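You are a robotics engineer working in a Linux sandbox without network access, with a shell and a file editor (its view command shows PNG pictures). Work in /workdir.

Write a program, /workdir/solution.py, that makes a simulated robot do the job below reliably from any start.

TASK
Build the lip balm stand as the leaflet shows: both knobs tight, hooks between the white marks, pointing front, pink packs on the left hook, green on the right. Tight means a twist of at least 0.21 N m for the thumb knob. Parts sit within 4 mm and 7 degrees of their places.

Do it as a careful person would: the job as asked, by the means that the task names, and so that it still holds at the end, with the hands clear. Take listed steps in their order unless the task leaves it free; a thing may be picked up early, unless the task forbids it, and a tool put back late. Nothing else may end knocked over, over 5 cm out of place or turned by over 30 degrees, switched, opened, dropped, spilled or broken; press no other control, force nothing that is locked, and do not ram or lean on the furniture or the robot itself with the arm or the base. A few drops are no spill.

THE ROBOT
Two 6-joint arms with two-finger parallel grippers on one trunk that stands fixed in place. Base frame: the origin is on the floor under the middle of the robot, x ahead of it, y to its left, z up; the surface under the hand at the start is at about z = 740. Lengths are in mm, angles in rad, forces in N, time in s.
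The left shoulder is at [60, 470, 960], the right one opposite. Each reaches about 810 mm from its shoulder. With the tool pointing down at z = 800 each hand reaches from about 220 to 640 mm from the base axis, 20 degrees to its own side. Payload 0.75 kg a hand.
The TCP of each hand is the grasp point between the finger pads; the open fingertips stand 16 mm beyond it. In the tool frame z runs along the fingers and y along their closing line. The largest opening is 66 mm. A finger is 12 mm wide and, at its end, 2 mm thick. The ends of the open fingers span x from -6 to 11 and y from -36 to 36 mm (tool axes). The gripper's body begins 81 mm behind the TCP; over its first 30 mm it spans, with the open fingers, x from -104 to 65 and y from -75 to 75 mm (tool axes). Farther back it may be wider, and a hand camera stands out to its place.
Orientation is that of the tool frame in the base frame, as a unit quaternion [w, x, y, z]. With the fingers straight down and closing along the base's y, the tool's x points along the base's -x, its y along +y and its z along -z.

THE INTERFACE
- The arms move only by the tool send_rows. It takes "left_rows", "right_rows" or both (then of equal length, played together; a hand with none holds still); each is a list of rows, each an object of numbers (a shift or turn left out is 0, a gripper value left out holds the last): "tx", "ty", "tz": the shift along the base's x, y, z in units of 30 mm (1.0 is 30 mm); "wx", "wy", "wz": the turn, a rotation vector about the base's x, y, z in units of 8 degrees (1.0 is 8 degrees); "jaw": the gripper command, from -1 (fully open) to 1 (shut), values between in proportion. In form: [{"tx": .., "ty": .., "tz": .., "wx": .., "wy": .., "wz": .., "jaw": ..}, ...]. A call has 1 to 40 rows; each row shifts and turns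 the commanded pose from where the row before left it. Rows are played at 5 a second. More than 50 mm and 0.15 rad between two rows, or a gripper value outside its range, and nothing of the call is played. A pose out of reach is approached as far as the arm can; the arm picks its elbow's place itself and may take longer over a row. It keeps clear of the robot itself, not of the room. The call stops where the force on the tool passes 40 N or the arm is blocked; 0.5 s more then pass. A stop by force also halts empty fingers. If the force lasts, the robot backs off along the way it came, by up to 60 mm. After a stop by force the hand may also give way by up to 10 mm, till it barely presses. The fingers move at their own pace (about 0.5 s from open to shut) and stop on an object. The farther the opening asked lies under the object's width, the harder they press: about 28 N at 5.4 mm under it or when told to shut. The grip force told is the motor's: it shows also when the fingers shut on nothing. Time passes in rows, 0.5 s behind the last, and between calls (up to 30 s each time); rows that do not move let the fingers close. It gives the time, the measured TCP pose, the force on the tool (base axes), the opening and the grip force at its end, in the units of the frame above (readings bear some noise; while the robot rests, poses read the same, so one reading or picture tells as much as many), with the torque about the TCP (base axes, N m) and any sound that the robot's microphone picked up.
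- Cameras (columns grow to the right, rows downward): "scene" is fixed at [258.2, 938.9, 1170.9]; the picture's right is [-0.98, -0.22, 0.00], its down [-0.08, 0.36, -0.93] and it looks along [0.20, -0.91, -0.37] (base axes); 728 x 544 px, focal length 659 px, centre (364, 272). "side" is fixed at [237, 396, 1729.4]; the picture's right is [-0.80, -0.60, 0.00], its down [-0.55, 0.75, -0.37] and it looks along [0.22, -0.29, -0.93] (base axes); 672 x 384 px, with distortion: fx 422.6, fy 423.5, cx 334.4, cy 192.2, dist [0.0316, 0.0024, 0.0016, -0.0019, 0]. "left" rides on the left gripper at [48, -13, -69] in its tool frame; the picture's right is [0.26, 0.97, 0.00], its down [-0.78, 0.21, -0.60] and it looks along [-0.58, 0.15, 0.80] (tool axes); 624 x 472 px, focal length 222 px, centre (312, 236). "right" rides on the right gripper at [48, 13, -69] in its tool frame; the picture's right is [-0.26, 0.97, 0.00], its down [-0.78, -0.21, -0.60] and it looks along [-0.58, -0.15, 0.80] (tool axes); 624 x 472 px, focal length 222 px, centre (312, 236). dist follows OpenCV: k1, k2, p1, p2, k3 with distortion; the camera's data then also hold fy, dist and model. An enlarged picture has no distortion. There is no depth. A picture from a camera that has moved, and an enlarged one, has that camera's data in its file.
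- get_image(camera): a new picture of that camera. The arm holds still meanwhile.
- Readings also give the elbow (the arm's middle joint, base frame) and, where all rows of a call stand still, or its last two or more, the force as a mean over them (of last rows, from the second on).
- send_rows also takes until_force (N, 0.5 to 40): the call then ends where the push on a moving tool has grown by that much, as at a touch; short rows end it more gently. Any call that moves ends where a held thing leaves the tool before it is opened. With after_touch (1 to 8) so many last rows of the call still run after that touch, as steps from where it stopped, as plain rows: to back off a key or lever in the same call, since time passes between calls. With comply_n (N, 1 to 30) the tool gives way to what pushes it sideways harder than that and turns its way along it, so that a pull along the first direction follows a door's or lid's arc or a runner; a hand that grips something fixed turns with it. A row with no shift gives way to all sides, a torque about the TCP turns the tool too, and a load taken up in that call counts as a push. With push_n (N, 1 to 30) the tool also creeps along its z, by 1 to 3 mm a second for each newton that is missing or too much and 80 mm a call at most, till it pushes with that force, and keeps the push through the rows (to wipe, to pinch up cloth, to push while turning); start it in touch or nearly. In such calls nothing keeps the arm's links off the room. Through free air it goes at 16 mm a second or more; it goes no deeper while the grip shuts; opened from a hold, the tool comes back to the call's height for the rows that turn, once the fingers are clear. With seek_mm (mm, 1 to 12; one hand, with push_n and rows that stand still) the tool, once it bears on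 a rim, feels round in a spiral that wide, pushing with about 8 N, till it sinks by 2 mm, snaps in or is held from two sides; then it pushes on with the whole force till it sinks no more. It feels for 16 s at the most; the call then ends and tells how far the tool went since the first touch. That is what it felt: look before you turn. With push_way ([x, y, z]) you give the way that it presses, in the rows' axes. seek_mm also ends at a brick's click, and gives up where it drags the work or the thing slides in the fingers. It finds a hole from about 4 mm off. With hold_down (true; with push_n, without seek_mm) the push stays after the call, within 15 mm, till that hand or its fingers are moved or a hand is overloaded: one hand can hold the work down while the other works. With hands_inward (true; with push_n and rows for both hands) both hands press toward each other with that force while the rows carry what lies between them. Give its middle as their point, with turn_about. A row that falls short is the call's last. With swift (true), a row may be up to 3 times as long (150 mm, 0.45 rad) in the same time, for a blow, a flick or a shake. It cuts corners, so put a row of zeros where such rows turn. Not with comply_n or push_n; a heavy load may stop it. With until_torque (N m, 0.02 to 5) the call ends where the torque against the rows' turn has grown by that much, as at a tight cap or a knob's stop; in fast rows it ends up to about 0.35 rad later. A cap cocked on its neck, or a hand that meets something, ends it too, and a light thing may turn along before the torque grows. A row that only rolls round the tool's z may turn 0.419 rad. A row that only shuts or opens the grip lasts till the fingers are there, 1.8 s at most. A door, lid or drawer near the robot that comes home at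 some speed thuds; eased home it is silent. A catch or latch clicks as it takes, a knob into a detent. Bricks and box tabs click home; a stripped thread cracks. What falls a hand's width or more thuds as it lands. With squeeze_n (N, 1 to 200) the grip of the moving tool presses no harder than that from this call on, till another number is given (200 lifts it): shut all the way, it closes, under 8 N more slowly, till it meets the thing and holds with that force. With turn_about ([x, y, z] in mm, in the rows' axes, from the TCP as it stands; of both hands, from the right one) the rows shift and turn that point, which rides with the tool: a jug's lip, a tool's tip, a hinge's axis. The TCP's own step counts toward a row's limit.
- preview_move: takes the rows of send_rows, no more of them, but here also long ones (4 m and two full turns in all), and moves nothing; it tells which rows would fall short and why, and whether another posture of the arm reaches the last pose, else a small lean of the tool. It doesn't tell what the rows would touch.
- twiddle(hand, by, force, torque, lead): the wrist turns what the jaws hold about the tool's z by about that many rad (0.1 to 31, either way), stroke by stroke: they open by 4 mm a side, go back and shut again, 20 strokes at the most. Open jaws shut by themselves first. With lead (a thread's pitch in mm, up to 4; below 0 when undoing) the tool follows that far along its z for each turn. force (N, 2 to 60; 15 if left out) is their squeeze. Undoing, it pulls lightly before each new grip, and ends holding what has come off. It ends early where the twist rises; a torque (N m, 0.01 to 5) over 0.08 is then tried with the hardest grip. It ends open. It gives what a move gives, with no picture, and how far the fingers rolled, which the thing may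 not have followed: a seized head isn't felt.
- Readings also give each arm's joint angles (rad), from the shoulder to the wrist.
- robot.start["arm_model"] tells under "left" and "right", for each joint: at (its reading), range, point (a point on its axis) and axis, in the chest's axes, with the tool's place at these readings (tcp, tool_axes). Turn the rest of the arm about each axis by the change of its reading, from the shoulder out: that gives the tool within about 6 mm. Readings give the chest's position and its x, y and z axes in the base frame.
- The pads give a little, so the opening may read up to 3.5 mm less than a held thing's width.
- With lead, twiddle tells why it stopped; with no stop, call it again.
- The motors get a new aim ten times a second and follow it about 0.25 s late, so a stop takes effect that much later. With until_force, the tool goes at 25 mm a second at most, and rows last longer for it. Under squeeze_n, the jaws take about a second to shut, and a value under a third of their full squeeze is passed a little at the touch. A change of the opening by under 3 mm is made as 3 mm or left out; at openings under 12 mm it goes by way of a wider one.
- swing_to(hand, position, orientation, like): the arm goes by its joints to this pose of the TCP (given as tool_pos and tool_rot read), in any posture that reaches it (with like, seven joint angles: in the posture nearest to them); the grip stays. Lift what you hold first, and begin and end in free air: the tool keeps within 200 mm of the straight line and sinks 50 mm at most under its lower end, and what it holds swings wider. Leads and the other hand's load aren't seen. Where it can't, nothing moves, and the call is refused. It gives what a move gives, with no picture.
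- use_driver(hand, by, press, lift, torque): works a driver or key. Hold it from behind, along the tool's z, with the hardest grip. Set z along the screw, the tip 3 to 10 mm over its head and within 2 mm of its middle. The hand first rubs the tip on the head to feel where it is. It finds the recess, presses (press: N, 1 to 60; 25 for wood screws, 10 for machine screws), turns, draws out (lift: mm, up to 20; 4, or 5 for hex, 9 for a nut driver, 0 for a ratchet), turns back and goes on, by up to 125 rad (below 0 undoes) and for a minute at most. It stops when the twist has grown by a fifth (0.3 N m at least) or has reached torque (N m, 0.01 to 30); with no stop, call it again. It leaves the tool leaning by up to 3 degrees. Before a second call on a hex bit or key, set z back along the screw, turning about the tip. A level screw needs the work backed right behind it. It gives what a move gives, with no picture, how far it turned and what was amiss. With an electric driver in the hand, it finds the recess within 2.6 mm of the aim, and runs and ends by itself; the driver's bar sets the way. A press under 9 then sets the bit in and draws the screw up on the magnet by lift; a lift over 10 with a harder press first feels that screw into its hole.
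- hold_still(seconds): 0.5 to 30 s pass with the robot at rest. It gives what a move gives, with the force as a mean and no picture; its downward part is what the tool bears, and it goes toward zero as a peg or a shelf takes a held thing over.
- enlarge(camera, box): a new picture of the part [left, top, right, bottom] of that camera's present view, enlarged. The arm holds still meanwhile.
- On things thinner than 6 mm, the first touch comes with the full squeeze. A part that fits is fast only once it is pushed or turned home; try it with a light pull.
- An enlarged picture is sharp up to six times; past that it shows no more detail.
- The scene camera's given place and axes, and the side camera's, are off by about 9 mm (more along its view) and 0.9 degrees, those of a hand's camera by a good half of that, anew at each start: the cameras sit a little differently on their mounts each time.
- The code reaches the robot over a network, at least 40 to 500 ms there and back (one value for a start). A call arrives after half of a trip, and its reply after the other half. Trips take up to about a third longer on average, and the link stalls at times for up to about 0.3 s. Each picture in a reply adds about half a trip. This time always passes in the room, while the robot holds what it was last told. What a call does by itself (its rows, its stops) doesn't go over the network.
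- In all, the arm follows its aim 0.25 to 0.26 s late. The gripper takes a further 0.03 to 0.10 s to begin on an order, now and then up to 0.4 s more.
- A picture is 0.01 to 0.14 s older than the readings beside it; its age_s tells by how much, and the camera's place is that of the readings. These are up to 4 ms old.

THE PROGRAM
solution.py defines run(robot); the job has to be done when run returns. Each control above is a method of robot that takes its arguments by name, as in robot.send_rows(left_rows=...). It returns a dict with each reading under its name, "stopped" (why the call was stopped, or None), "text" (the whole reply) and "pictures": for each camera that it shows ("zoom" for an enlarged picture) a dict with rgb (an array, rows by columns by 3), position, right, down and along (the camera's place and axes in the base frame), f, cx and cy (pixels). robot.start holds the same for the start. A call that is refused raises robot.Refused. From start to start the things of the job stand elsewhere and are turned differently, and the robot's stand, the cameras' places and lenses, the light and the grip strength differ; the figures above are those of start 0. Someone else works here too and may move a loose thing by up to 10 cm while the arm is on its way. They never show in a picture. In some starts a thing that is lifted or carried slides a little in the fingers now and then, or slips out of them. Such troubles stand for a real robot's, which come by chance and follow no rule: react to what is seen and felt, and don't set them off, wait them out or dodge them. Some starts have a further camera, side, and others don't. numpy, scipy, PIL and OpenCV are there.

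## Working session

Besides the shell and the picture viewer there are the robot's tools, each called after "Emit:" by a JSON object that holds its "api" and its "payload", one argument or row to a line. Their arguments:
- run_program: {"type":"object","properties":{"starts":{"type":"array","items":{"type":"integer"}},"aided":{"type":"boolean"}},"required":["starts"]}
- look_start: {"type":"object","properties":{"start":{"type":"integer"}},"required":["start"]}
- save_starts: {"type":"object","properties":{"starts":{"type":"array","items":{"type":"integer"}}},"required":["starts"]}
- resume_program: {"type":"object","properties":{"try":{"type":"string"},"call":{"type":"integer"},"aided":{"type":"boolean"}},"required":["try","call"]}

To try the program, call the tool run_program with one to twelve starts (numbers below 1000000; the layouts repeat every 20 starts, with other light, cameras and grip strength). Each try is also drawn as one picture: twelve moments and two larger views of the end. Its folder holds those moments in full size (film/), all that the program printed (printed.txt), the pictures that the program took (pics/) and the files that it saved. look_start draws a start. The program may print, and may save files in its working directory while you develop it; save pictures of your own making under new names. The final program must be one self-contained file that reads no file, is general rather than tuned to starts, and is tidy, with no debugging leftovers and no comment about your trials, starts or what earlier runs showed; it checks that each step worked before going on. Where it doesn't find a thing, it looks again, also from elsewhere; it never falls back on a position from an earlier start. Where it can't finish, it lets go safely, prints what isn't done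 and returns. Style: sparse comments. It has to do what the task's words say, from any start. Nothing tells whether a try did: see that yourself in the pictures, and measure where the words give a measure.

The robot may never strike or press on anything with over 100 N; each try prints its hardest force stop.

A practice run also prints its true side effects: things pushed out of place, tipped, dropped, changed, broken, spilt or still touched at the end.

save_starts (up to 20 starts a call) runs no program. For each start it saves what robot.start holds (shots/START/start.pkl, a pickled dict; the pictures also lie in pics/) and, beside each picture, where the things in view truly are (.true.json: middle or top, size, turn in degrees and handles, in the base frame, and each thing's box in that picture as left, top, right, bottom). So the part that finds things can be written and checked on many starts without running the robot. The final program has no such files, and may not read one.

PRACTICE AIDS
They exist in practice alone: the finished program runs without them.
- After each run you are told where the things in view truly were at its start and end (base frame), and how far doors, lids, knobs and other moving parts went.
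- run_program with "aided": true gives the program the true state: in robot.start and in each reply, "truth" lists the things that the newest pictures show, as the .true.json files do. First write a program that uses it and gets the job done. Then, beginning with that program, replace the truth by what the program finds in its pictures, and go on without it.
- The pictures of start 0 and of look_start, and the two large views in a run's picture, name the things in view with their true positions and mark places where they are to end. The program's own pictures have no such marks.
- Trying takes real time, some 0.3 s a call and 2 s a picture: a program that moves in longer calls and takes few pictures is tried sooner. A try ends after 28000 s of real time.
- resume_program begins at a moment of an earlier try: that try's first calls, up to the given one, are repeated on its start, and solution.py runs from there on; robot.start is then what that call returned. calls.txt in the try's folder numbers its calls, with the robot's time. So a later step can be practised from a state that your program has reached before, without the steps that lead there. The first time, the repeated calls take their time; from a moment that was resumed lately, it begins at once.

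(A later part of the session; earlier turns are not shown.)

```bash
cd /workdir; wc -l src/*.py dev/*.py; cat src/a_base.py src/b_shape.py src/c_parts.py
```

```text
   190 src/a_base.py
   133 src/b_shape.py
   120 src/c_parts.py
   320 src/d_vision.py
   306 src/e_arm.py
   297 src/f_world.py
   339 src/g_plan.py
   214 src/h_find.py
   318 src/i_job.py
   181 src/j_main.py
    45 dev/arm.py
    73 dev/bundle.py
     7 dev/ed.py
    41 dev/feas.py
    52 dev/fing.py
   119 dev/fit.py
    50 dev/geo.py
    11 dev/grasps.py
    44 dev/kin.py
    10 dev/knobs.py
    81 dev/models.py
    23 dev/refit.py
   108 dev/run.py
   118 dev/shape.py
     8 dev/show.py
    12 dev/sinks.py
    65 dev/tools.py
  3285 total
"""Builds the lip balm stand: posts, cross bar, knobs, hooks and packs, in the leaflet's order.

One Kalman filter holds the arms' errors, the cameras' mounts and the parts' poses, and is fed by
matching the parts' edges in the pictures. One hand works while the other one watches.
Lengths are in mm and angles in rad; a pose is a 4 x 4 matrix in the base frame.
"""
import itertools

import cv2
import numpy as np
from scipy.linalg import block_diag
from scipy.spatial import ConvexHull
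from scipy.spatial.transform import Rotation

TABLE = 740.0
X, Y, Z = np.eye(3)
HANDS = ("left", "right")
DEG = np.pi / 180
NAMES = dict(foot="foot", block="parts block", knob="thumb knob", bar="cross bar", rack="pump rack", post="post",
             hook="hook", pink="pink pack", green="green pack")


class Trouble(Exception):
    """A step went wrong and has to be taken up afresh."""


class Missing(Trouble):
    def __init__(self, body, how="isn't where it should be"):
        super().__init__("the %s %s" % (NAMES[body.kind], how))
        self.body = body


# ---------------------------------------------------------------- geometry

def unit(v):
    v = np.asarray(v, float)
    return v / (np.linalg.norm(v, axis=-1, keepdims=True) + 1e-12)


def norm(v):
    return np.linalg.norm(v, axis=-1)


def skew(v):
    return np.array([[0, -v[2], v[1]], [v[2], 0, -v[0]], [-v[1], v[0], 0]])


def rotation(v):
    return cv2.Rodrigues(np.asarray(v, float))[0]


def turn_of(R):
    v = np.array([R[2, 1] - R[1, 2], R[0, 2] - R[2, 0], R[1, 0] - R[0, 1]]) / 2
    return v if R.trace() > 2.9999 else cv2.Rodrigues(np.ascontiguousarray(R))[0][:, 0]


def frame(R=np.eye(3), p=(0, 0, 0)):
    M = np.eye(4)
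    M[:3, :3], M[:3, 3] = R, p
    return M


def shift(*p):
    return frame(p=np.ravel(p))


def spin(v, about=(0, 0, 0)):
    R = rotation(v)
    return frame(R, about - R @ about)


def inverse(M):
    out = np.zeros_like(M)
    out[..., :3, :3] = np.swapaxes(M[..., :3, :3], -1, -2)
    out[..., :3, 3] = -(out[..., :3, :3] @ M[..., :3, 3:])[..., 0]
    out[..., 3, 3] = 1
    return out


def apply(M, P):
    P = np.asarray(P, float)
    return P @ np.swapaxes(M[..., :3, :3], -1, -2) + (M[..., None, :3, 3] if P.ndim > 1 else M[..., :3, 3])


def nudge(M, d):
    """M shifted by d[:3] and turned about its own origin by d[3:]."""
    return frame(rotation(d[3:]) @ M[:3, :3], M[:3, 3] + d[:3])


def gap(A, B):
    """The nudge that takes A to B."""
    return np.r_[B[:3, 3] - A[:3, 3], turn_of(B[:3, :3] @ A[:3, :3].T)]


def lever(r):
    """Carries a nudge over to a point that lies r further on."""
    A = np.eye(6)
    A[:3, 3:] = -skew(r)
    return A


def facing(z, y, p=(0, 0, 0)):
    z = unit(z)
    y = unit(y - z * (z @ y))
    return frame(np.c_[np.cross(y, z), y, z], p)


def between(A, B, step, turn=0.1):
    """Poses along the straight way from A to B, A left out."""
    d = gap(A, B)
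    n = int(max(norm(d[:3]) / step, norm(d[3:]) / turn)) + 1
    return [nudge(A, d * k / n) for k in range(1, n + 1)]


def wrap(a):
    return (a + np.pi) % (2 * np.pi) - np.pi


class Chain:
    """Kinematics of one arm. The wrist is always kept bent to the same side."""
    JOINTS = [0, 1, 3, 4, 5, 6]

    def __init__(self, start, hand):
        model = start["arm_model"][hand]
        chest = frame(np.array(start["chest axes"]).T, start["chest position"])
        self.at = np.array(model["at"])[self.JOINTS]
        self.points = apply(chest, np.array(model["point"])[self.JOINTS])
        self.axes = unit(np.array(model["axis"])[self.JOINTS] @ chest[:3, :3].T)
        self.home = chest @ frame(rotation(turn_of(np.array(model["tool_axes"]).T)), model["tcp"])
        self.least, self.most = (np.array(model["range"])[self.JOINTS] + [0.01, -0.01]).T
        self.least[[2, 4]] = 0.15, 0.1
        self.low, self.high = self.least + [0.05, 0.05, 0.27, 0.05, 0.15, 0.05], self.most - 0.05
        self.shoulder, self.elbow, self.wrist = self.points[[1, 2, 4]]
        self.offset = apply(inverse(self.home), self.wrist)
        self.upper, self.fore = norm(self.elbow - self.shoulder), norm(self.wrist - self.elbow)
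        self.skews = [skew(a) for a in self.axes]

    def links(self, Q, count=6):
        """How each link has moved from the model's own posture."""
        Q = np.asarray(Q, float)
        out = []
        for i, K in enumerate(self.skews[:count]):
            a = (Q[..., i] - self.at[i])[..., None, None]
            M = np.zeros(Q.shape[:-1] + (4, 4))
            M[..., :3, :3] = np.eye(3) + np.sin(a) * K + (1 - np.cos(a)) * (K @ K)
            M[..., :3, 3] = self.points[i] - M[..., :3, :3] @ self.points[i]
            M[..., 3, 3] = 1
            out.append(out[-1] @ M if out else M)
        return out

    def pose(self, Q):
        return self.links(Q)[5] @ self.home

    def jacobian(self, q):
        L = np.array(self.links(q))
        M = L[5] @ self.home
        axes = (L[:, :3, :3] @ self.axes[:, :, None])[..., 0]
        points = (L[:, :3, :3] @ self.points[:, :, None])[..., 0] + L[:, :3, 3]
        return M, np.vstack([np.cross(axes, M[:3, 3] - points).T, axes.T])

    def _planar(self, wrist):
        d = wrist - self.shoulder
        r, a, b = norm(d), self.upper, self.fore
        lift = np.arcsin(d[..., 2] / r) + np.arccos(np.clip((a * a + r * r - b * b) / (2 * a * r), -1, 1))
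        bend = np.arccos(np.clip((r * r - a * a - b * b) / (2 * a * b), -1, 1))
        return np.stack([np.arctan2(d[..., 1], d[..., 0]), -lift, bend], -1)

    def solve(self, M):
        """Joint angles for poses; they may lie outside the limits."""
        M = np.asarray(M)
        side = unit(np.cross(Z, self.wrist - self.shoulder))
        signs = np.sign([self.axes[0] @ Z, self.axes[1] @ side, self.axes[2] @ side])
        Q = np.zeros(M.shape[:-2] + (6,))
        Q[..., :3] = self.at[:3] + signs * (self._planar(apply(M, self.offset)) - self._planar(self.wrist))
        roll, pitch = self.axes[3], self.axes[4]
        basis, bent = np.c_[roll, pitch, np.cross(roll, pitch)], rotation(pitch * self.at[4])
        R = inverse(self.links(Q, 3)[2])[..., :3, :3] @ M[..., :3, :3] @ self.home[:3, :3].T @ bent
        R = basis.T @ R @ basis
        sense = np.sign(self.axes[5] @ bent @ roll)
        Q[..., 3] = wrap(self.at[3] + np.arctan2(R[..., 1, 0], -R[..., 2, 0]))
        Q[..., 4] = np.arccos(np.clip(R[..., 0, 0], -1, 1))
        Q[..., 5] = wrap(self.at[5] + sense * np.arctan2(R[..., 0, 1], R[..., 0, 2]))
        return Q

    def slack(self, Q):
        """The least distance of any joint from the limits that plans keep to."""
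        return np.minimum(Q - self.low, self.high - Q).min(-1)

    def follows(self, Q):
        return ((Q > self.least) & (Q < self.most)).all() and np.abs(np.diff(Q, axis=0)).max() < 0.5
from a_base import *

# ---------------------------------------------------------------- outlines

CREASE, ROUND, PRINT = 0, 1, 2


class Shape:
    """A rigid thing: edges to match, convex solids that hide them and blocks to keep clear of."""

    def __init__(self, tone=None, rough=0.12):
        self.tone, self.rough = tone, rough
        self.edges, self.solids, self.blocks, self.groups, self.piece = [], [], [], 0, 0

    def edge(self, a, b, n1, n2, kind=CREASE, bevel=0.0, weight=1.0, polarity=1, join=False):
        """A crease lies between faces n1 and n2; a printed line lies on n1 with n2 pointing outward."""
        self.groups += not join
        self.edges.append(np.r_[a, b, n1, n2, kind, bevel, weight, polarity, self.groups, self.piece])

    def loop(self, points, normal, rim=True, bevel=0.0, weight=1.0, polarity=1):
        """A closed outline, anticlockwise about normal."""
        points, normal = np.asarray(points, float), np.asarray(normal, float)
        for i, (a, b) in enumerate(zip(points, np.roll(points, -1, 0))):
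            out = unit(np.cross(b - a, normal))
            inset = bevel * (out + normal)
            join = norm(b - a) < 6 and i % max(1, len(points) // 6) > 0
            self.edge(a - inset, b - inset, normal, out, CREASE if rim else PRINT, bevel, weight, polarity, join)

    def hull(self, points):
        self.solids.append(np.unique(ConvexHull(np.asarray(points, float)).equations.round(4), axis=0))

    def block(self, low, high, pose=np.eye(4)):
        low, high = np.array(low, float), np.array(high, float)
        self.blocks.append((pose @ shift((low + high) / 2), (high - low) / 2))

    def box(self, low, high, bevel=0.0, skip=(), weight=1.0, base=1.0, block=True):
        """skip names the faces (1, 2, 3 for x, y, z, with sign) whose edges don't show."""
        low, high, eye = np.array(low, float), np.array(high, float), np.eye(3)
        self.piece += 1
        for k, si, sj in itertools.product(range(3), (-1, 1), (-1, 1)):
            i, j = (k + 1) % 3, (k + 2) % 3
            faces = (si * (i + 1), sj * (j + 1))
            if weight and not set(faces) & set(skip):
                a, b = low + bevel, high - bevel
                a[i] = b[i] = b[i] if si > 0 else a[i]
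                a[j] = b[j] = b[j] if sj > 0 else a[j]
                self.edge(a, b, si * eye[i], sj * eye[j], CREASE, bevel, weight * (base if -3 in faces else 1))
        self.solids.append(np.r_[np.c_[eye, bevel / 2 - high], np.c_[-eye, low + bevel / 2]])
        if block:
            self.block(low, high)

    def rod(self, a, b, radius, ends=(1, 1), bevel=0.0, weight=1.0, sides=24):
        a, b = np.array(a, float), np.array(b, float)
        pose = facing(b - a, Y if abs(unit(b - a)[0]) > 0.9 else X, a)
        axis, length = pose[:3, 2], norm(b - a)
        self.piece += 1
        for side in (-1, 1):
            self.edge(a + bevel * axis, b - bevel * axis, 0 * X, side * X, ROUND, radius, weight)
        for end, z, sense in zip(ends, (0, length), (-1, 1)):
            if end:
                rim = apply(pose, circle(radius, sides) + z * Z)[::sense]
                self.loop(rim, sense * axis, True, bevel, weight * end)
        normals = unit(circle(1, 12)) @ pose[:3, :3].T
        caps = [np.r_[axis, bevel / 2 - axis @ b], np.r_[-axis, bevel / 2 + axis @ a]]
        self.solids.append(np.r_[np.c_[normals, bevel * 0.4 - radius * 0.95 - normals @ a], caps])
        self.block([-radius, -radius, 0], [radius, radius, length], pose)

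    def finish(self):
        self.edges = np.reshape(self.edges, (-1, 18))
        balls = []
        for pose, half in self.blocks:
            r = max(half.min() * 1.15, 2.5)
            steps = [np.linspace(r - h, h - r, int(h / max(0.8 * r, 6)) + 2) if h > 1.3 * r else [0] for h in half]
            balls += [np.r_[apply(pose, p), r] for p in itertools.product(*steps)]
        self.balls = np.array(balls)
        self.corners = np.concatenate([apply(pose, CUBE * half) for pose, half in self.blocks])
        self.middle = (self.corners.min(0) + self.corners.max(0)) / 2
        return self

    def lines(self, eye):
        """The edges as seen from eye: their ends, outward directions, visibility and polarity."""
        E = self.edges
        a, b, n1, n2, kind, bevel = E[:, 0:3], E[:, 3:6], E[:, 6:9], E[:, 9:12], E[:, 12], E[:, 13:14]
        along, view = unit(b - a), eye - (a + b) / 2
        view -= along * (view * along).sum(1)[:, None]
        distance = norm(view)[:, None] + 1e-9
        view /= distance
        f1, f2 = (n1 * view).sum(1), (n2 * view).sum(1)
        curved, printed = kind == ROUND, kind == PRINT
        out = np.cross(along, view)
        sense = (out * np.where(printed[:, None], n2, n1 + n2)).sum(1)
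        out *= np.where(curved, n2[:, 0], np.where(sense >= 0, 1, -1))[:, None]
        outline = curved | ((f1 > 0) != (f2 > 0)) & ~printed
        visible = curved | np.where(printed, f1 > 0.1, (f1 > 0) | (f2 > 0))
        offset = bevel * np.where(outline[:, None], out + view * bevel / distance, unit(n1 + n2))
        return a + offset, b + offset, out, visible, E[:, 15] * (outline | printed)


CUBE = np.array(list(itertools.product((-1, 1), repeat=3)), float)


def circle(radius, sides=24):
    a = np.arange(sides) * 2 * np.pi / sides
    return radius * (1 + (np.pi / sides) ** 2 / 3) * np.c_[np.cos(a), np.sin(a), 0 * a]


def oblong(x, y, corner=0.0):
    """A rectangle of these half sizes with rounded corners."""
    points = []
    for k, (sx, sy) in enumerate([(1, 1), (-1, 1), (-1, -1), (1, -1)]):
        for a in np.linspace(k, k + 1, 4 if corner else 1) * np.pi / 2:
            points.append([sx * (x - corner) + corner * np.cos(a), sy * (y - corner) + corner * np.sin(a), 0])
    return np.array(points)


def carried(solids, M):
    back = inverse(M)
    return [planes @ back for planes in solids]


def hidden(points, eye, solids, margin=0.0):
    """Which points can't be seen from eye for the solids; the camera's own housing doesn't count."""
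    if not len(solids) or not len(points):
        return np.zeros(len(points), bool)
    planes = np.concatenate(solids)
    starts = np.cumsum([0] + [len(s) for s in solids[:-1]])
    rays = eye - points
    slope = rays @ planes[:, :3].T
    slope[np.abs(slope) < 1e-9] = 1e-9
    t = (margin - points @ planes[:, :3].T - planes[:, 3]) / slope
    enter = np.maximum.reduceat(np.where(slope < 0, t, 0), starts, 1)
    leave = np.minimum.reduceat(np.where(slope > 0, t, 1), starts, 1)
    return (np.minimum(leave, 1 - 20 / norm(rays)[:, None]) - np.maximum(enter, 0)).max(1) * norm(rays) > 0.6
from b_shape import *

# ---------------------------------------------------------------- the parts

# In the foot's frame the front is -y and the left is -x.
SOCKET_X, STAND_Y, FLOOR_Z, SHOULDER_Z, BAR_Z, HOOK_X = 98.0, 30.0, 12.0, 202.3, 222.55, 42.0
ROD_ROOT, ROD_KNEE, ROD_TIP = np.array([[0, -6.3, -10.1], [0, -78.4, -5.8], [0, -89.7, -0.2]])
HOLE = np.array([0, 0, 102.1])
PACKS, LARGE = ("pink", "green"), ("foot", "block", "rack")


def foot_shape():
    s = Shape("dark")
    s.box([-116, -75, 0], [116, 75, 10], 3.4, base=0.3)
    for x in (-SOCKET_X, SOCKET_X):
        s.box([x - 12.64, STAND_Y - 12.64, 10], [x + 12.64, STAND_Y + 12.64, 48], 1.5, skip=(-3,))
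        s.loop(oblong(8.17, 8.17) + [x, STAND_Y, 48], Z, rim=False)
    return s.finish()


def bar_shape():
    s = Shape("dark")
    s.box([-88.1, -2.95, 0.2], [88.1, 2.95, 20], 0.5, skip=(1, -1))
    for x in (-SOCKET_X, SOCKET_X):
        s.rod([x, 0, 0], [x, 0, 20], 10.36)
        s.loop(circle(4.45, 16) + [x, 0, 20], Z, rim=False)
        s.loop(circle(4.45, 16)[::-1] + [x, 0, 0], -Z, rim=False)
    s.piece += 1
    for mark, side in itertools.product((-57, -27, 27, 57), (-1, 1)):
        x = mark + side * 1.29
        s.edge([x, -2.35, 20], [x, 2.35, 20], Z, side * X, PRINT, polarity=-1)
        for y in (-1, 1):
            s.edge([x, y * 2.95, 1.2], [x, y * 2.95, 19], y * Y, side * X, PRINT, polarity=-1)
    return s.finish()


def post_shape():
    s = Shape()
    s.box([-8, -8, 0], [8, 8, 190.3], 1.42)
    s.rod(190.3 * Z, 224 * Z, 3.72, (0, 1), 0.5, sides=12)
    return s.finish()


def knob_shape():
    s = Shape("red", 0.25)
    s.rod(6 * Z, 17 * Z, 15.6, (1, 0.3))
    s.rod(17 * Z, 21 * Z, 14.75, (0, 1), 0.3)
    s.rod(0 * Z, 6 * Z, 9.1, (1, 0))
    return s.finish()


def block_shape():
    s = Shape("wood")
    s.box([-75, -150, 0], [75, 150, 16], 1, base=0.3)
    s.box([-70, 117, 16], [70, 123, 55.9], 0.8, skip=(-3,), weight=0.5)
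    return s.finish()


def rack_shape():
    s = Shape("wood", 0.5)
    s.box([-115, -32, 0], [115, 32, 11], 1, base=0.3, block=False)
    s.box([-104.7, -20.8, 70.7], [104.7, 20.8, 90], 1, block=False)
    s.block([-115, -32, 0], [115, 32, 90])
    for x in (-99.7, 99.7):
        s.box([x - 5, -20.8, 11], [x + 5, 20.8, 70.7], 1, skip=(3, -3), weight=0.5, block=False)
    for x in (-75, 0, 75):
        s.box([x - 16, -16, 90], [x + 16, 16, 133], weight=0)
        s.box([x - 7, -29, 118], [x + 7, -16, 133], weight=0)
    return s.finish()


def hook_shape():
    s = Shape()
    s.box([-12, -6.3, 0], [12, 6.3, 2.9], 0.5)
    s.box([-12, -6.3, -19], [12, -3.3, 0], 0.4, skip=(3,))
    s.box([-12, 3.3, -15.8], [12, 6.3, 0], 0.4, skip=(3,))
    s.rod(ROD_ROOT, ROD_KNEE, 2.3, (0, 0), sides=12)
    s.rod(ROD_KNEE, ROD_TIP, 2.3, (0, 1), sides=12)
    return s.finish()


def pack_shape(tone):
    s, upright = Shape(tone), spin(X * np.pi / 2)
    card, hole = apply(upright, oblong(26, 57.5, 3)) + 57.5 * Z, apply(upright, oblong(6.12, 6.27, 3.54)) + HOLE
    for y in (-1, 1):
        s.loop(card[::-y] + y * 0.9 * Y, y * Y)
        s.loop(hole[::y] + y * 0.9 * Y, y * Y)
    for x0, x1, z0, z1 in [(-25, 25, 1, 94.5), (-25, 25, 107.5, 114.5), (-25, -6.5, 80, 114), (6.5, 25, 80, 114)]:
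        s.box([x0, -0.8, z0], [x1, 0.8, z1], weight=0, block=False)
    s.block([-26, -1, 0], [26, 1, 115])
    s.box([-12, -9.5, 15], [12, 9.5, 75], weight=0)
    return s.finish()


def finger_shape(side):
    """One finger with its tip's inner edge at y = 0."""
    s = Shape("dark")
    P = np.array([[8.6, 0, 16], [-1.3, 0, 16], [-1.3, 1.5, 16], [8.6, 1.5, 16],
                  [18.7, 4.9, -35], [-18.8, 4.7, -35], [-18.8, 23.5, -35], [18.7, 24.3, -35]]) * [1, side, 1]
    faces = unit(np.cross(np.roll(P[:4], -1, 0) - P[:4], P[4:] - P[:4]))
    faces *= np.sign((faces * (P[:4] - P.mean(0))).sum(1))[:, None]
    for i in range(4):
        s.edge(P[i], P[(i + 1) % 4], Z, faces[i])
        s.edge(P[i], P[i] + 0.8 * (P[i + 4] - P[i]), faces[i - 1], faces[i])
    s.hull(P)
    root = [[x, y * side, z] for x, z in [(28, -42), (29, -54), (-26, -56), (-20, -78), (21, -78)] for y in (6, 28)]
    s.hull(np.r_[P[4:], root])
    s.block([-6, -1, -35], [6, 1, 16])
    return s.finish()


def rod_point(depth):
    """The middle of a hook's rod at this distance before the bar."""
    line = np.array([ROD_ROOT, ROD_KNEE, ROD_TIP])
    return np.array([0, -depth, np.interp(depth, -line[:, 1], line[:, 2])])


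SHAPES = dict(foot=foot_shape(), bar=bar_shape(), post=post_shape(), knob=knob_shape(), block=block_shape(),
              rack=rack_shape(), hook=hook_shape(), pink=pack_shape("pink"), green=pack_shape("green"),
              fingera=finger_shape(-1), fingerb=finger_shape(1))
```

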